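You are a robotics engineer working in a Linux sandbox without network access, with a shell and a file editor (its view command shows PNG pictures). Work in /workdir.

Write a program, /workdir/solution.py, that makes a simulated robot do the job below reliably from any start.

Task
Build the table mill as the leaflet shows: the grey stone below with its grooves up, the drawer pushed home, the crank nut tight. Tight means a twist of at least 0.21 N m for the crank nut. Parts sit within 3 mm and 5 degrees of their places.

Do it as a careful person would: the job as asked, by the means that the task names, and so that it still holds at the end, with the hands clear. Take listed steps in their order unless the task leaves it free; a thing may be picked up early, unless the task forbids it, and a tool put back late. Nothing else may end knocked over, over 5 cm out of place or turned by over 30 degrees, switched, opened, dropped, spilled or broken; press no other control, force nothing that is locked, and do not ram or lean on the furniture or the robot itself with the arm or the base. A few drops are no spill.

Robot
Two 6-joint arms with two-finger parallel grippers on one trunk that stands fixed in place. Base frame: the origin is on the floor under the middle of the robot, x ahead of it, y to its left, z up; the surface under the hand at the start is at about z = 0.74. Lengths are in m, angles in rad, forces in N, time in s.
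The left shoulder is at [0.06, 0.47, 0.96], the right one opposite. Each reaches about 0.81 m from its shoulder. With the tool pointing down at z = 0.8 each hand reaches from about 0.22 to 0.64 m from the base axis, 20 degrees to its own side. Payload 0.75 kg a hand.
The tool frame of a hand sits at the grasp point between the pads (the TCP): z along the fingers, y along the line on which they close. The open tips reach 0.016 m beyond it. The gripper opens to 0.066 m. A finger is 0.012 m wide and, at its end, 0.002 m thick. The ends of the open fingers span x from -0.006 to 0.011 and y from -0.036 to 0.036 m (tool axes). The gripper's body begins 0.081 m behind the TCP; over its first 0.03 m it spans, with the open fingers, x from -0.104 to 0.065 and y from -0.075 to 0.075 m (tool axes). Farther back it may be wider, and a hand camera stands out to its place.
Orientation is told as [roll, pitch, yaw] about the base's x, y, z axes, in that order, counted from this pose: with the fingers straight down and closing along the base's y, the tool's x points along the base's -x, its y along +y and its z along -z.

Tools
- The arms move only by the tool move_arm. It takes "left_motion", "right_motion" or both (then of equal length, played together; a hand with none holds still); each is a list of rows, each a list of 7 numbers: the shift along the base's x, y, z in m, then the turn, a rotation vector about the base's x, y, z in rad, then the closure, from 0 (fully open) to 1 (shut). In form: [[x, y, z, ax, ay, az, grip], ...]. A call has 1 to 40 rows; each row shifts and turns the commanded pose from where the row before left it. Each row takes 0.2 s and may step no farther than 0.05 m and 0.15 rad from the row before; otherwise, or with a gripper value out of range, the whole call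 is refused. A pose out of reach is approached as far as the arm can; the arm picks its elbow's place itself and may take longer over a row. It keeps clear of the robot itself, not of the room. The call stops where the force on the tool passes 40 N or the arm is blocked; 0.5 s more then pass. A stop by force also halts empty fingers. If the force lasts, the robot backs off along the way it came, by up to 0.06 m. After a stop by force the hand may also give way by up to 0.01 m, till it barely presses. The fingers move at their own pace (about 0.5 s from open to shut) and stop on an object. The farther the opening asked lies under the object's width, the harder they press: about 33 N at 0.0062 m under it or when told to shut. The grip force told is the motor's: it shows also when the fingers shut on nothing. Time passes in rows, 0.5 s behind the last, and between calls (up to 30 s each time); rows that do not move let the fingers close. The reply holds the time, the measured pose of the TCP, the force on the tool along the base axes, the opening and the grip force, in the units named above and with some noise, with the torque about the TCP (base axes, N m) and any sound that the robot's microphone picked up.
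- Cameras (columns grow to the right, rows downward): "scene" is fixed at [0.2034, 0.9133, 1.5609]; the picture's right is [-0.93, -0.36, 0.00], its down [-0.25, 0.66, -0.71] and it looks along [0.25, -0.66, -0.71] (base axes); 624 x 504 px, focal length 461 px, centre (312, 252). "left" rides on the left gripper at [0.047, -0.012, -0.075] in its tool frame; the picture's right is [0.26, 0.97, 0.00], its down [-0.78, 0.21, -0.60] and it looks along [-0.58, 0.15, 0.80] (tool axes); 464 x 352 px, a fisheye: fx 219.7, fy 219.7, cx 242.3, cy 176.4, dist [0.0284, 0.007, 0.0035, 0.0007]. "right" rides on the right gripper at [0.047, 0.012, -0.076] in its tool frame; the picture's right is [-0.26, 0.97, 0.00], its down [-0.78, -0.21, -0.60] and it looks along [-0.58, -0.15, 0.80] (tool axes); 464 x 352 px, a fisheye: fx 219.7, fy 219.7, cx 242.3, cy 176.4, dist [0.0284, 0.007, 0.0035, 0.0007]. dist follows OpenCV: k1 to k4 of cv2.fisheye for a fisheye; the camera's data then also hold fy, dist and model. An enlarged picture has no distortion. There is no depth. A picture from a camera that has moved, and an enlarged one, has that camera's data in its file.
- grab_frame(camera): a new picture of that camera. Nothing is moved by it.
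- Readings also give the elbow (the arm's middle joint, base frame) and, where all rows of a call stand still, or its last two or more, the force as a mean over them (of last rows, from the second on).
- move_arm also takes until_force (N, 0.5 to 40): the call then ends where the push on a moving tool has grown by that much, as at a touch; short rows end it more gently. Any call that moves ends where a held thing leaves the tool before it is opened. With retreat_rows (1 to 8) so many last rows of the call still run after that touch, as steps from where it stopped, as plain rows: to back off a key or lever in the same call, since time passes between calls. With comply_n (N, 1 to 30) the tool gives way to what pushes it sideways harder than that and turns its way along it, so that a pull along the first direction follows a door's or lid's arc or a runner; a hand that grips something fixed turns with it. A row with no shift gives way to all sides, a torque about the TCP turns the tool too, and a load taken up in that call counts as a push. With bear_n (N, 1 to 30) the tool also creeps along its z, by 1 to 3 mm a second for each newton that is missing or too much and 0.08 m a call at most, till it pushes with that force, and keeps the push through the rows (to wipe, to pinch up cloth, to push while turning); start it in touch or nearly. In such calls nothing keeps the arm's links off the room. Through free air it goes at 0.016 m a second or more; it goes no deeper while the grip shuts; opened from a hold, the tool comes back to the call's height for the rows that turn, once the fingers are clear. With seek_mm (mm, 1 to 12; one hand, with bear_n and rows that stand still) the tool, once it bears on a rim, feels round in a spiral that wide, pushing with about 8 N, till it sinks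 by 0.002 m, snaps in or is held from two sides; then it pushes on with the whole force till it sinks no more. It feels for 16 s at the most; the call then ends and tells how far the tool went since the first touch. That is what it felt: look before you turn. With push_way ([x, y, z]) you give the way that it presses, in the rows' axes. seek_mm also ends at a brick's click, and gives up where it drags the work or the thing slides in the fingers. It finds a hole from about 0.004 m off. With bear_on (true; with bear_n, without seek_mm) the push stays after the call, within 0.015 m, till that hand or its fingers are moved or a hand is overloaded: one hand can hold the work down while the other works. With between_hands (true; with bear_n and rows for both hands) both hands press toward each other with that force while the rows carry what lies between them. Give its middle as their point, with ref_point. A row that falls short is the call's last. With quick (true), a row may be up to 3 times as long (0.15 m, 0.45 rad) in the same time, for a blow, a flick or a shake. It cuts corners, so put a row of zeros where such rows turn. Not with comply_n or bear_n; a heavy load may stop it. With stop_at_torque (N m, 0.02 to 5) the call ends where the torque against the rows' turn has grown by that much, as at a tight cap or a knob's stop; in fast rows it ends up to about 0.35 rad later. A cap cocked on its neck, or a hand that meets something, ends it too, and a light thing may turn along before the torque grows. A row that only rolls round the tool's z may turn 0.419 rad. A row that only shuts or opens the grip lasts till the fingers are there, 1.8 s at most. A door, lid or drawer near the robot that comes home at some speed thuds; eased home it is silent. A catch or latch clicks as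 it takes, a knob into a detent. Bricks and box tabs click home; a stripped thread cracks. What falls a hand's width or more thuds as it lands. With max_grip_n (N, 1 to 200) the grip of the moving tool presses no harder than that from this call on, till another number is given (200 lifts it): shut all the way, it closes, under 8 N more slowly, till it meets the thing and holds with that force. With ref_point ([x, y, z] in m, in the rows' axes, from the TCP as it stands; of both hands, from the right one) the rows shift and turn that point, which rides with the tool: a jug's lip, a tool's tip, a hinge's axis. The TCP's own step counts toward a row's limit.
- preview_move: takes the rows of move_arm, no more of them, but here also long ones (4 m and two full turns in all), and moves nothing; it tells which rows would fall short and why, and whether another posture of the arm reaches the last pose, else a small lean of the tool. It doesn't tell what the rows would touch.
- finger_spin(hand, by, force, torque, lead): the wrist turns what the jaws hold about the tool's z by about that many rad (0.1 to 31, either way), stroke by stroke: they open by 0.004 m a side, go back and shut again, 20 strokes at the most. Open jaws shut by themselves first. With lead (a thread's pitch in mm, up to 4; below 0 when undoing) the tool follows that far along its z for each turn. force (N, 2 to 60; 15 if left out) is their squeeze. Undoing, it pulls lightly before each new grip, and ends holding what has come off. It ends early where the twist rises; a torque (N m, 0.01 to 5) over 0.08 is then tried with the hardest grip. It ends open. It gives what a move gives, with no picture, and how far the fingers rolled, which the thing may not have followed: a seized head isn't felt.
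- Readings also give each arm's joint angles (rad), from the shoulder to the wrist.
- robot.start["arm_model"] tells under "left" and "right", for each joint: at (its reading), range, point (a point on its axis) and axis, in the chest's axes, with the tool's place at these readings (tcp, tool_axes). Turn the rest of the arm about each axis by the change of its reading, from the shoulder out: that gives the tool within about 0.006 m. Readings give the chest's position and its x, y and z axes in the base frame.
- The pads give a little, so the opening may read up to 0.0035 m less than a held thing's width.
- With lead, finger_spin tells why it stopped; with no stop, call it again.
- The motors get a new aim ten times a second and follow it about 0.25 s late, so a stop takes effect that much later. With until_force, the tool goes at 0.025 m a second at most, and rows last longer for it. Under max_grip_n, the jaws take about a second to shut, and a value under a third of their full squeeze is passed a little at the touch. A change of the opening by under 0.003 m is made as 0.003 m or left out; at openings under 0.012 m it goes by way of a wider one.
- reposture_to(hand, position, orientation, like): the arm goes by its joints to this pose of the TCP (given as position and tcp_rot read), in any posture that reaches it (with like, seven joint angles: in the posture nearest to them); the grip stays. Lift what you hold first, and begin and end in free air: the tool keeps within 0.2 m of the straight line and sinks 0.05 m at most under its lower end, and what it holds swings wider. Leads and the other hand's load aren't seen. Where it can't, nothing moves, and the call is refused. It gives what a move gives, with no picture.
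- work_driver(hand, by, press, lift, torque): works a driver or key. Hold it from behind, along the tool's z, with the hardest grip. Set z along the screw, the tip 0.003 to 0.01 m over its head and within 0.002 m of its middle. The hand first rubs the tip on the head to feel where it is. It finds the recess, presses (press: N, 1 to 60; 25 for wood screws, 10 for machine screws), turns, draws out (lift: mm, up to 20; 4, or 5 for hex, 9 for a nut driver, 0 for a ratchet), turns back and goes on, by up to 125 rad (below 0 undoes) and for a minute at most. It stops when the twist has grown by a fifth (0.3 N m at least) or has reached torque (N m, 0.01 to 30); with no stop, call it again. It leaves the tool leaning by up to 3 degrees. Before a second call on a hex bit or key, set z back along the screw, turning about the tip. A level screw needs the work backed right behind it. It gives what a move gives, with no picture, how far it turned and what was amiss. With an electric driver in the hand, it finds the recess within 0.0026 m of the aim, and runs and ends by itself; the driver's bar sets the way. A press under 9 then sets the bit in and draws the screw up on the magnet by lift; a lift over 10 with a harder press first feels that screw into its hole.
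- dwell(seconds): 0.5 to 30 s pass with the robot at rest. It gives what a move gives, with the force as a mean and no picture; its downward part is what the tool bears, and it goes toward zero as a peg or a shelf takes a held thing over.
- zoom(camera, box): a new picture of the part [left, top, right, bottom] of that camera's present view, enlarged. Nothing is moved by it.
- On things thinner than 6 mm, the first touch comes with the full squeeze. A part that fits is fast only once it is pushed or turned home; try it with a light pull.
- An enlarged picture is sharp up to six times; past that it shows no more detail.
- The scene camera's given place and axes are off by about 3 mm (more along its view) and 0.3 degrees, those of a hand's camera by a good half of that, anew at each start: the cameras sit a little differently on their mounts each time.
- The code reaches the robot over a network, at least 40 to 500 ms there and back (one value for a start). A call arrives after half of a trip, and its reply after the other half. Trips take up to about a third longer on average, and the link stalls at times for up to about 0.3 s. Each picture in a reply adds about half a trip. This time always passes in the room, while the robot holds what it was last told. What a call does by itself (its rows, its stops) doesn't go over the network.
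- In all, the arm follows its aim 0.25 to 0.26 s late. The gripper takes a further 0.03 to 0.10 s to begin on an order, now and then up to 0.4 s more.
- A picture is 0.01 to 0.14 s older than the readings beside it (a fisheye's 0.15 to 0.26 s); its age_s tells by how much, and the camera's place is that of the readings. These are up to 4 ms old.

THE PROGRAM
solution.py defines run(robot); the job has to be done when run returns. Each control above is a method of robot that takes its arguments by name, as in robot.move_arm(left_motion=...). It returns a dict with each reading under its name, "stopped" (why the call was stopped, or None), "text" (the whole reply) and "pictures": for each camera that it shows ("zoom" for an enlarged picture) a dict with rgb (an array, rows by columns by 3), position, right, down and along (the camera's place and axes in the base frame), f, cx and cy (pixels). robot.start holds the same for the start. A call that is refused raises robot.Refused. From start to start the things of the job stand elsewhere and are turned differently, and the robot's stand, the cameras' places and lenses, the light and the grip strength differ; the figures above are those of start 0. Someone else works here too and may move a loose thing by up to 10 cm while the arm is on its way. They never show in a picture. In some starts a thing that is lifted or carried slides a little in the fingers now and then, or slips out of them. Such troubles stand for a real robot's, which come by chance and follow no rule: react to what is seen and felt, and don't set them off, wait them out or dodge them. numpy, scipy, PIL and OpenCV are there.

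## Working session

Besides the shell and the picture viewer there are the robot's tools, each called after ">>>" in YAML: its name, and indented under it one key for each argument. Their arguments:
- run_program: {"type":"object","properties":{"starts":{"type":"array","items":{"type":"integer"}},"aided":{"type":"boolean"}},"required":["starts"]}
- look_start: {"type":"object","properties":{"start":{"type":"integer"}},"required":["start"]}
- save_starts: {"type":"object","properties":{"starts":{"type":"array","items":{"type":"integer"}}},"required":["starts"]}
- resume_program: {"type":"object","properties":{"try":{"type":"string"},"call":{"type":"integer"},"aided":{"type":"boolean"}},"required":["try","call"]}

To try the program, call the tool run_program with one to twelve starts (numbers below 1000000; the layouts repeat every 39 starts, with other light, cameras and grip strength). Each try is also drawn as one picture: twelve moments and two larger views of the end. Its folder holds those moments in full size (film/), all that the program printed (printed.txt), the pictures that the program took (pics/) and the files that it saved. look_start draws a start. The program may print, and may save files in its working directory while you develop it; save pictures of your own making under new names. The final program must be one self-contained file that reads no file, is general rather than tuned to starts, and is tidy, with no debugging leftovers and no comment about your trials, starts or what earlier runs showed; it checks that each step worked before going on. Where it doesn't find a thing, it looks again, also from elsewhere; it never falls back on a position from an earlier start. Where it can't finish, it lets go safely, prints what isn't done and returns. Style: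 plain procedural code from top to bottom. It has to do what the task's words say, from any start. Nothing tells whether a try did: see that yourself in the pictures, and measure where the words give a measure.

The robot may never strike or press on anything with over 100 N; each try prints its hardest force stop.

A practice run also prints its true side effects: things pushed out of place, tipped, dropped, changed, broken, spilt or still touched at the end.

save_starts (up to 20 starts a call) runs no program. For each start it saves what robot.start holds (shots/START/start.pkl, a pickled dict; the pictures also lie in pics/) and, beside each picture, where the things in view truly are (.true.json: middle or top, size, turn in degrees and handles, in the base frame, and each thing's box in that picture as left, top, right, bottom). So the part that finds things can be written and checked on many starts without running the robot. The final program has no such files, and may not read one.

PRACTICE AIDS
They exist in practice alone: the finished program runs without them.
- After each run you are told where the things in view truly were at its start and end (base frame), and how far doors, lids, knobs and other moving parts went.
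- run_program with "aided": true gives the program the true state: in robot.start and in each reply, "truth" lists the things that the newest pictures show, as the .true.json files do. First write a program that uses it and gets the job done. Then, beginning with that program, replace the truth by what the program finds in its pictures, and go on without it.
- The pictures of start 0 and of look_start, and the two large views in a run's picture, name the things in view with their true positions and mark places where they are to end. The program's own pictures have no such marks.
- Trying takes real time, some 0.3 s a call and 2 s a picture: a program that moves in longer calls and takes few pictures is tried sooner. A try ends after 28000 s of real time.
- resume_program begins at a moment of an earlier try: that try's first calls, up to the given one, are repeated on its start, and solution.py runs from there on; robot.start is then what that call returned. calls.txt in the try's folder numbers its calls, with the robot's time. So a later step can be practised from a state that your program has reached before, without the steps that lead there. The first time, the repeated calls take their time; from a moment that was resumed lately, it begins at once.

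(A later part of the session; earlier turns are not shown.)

View /workdir/tmp/a.png

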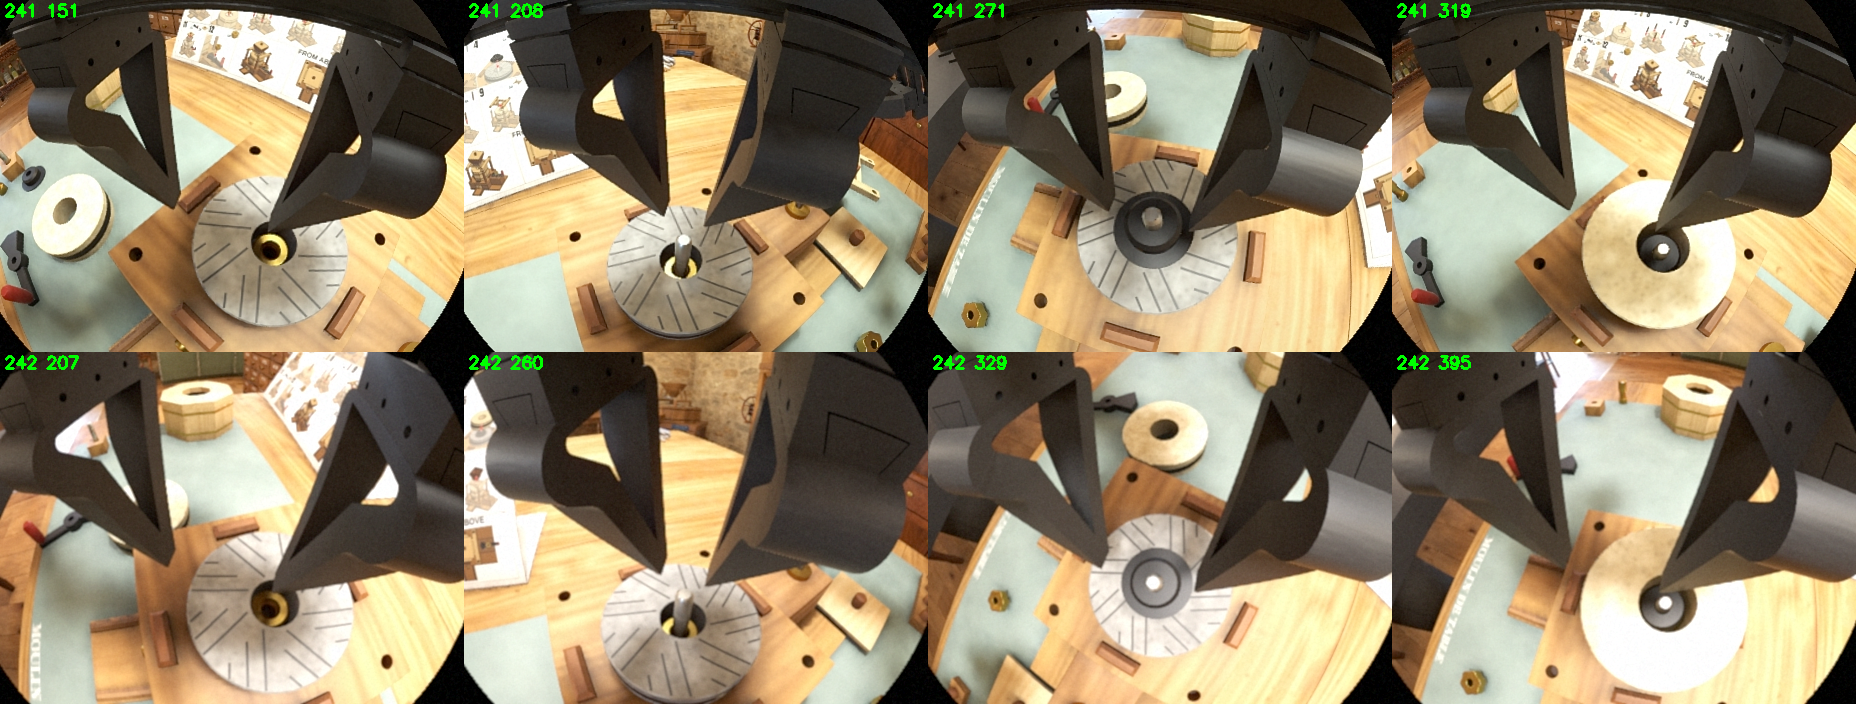

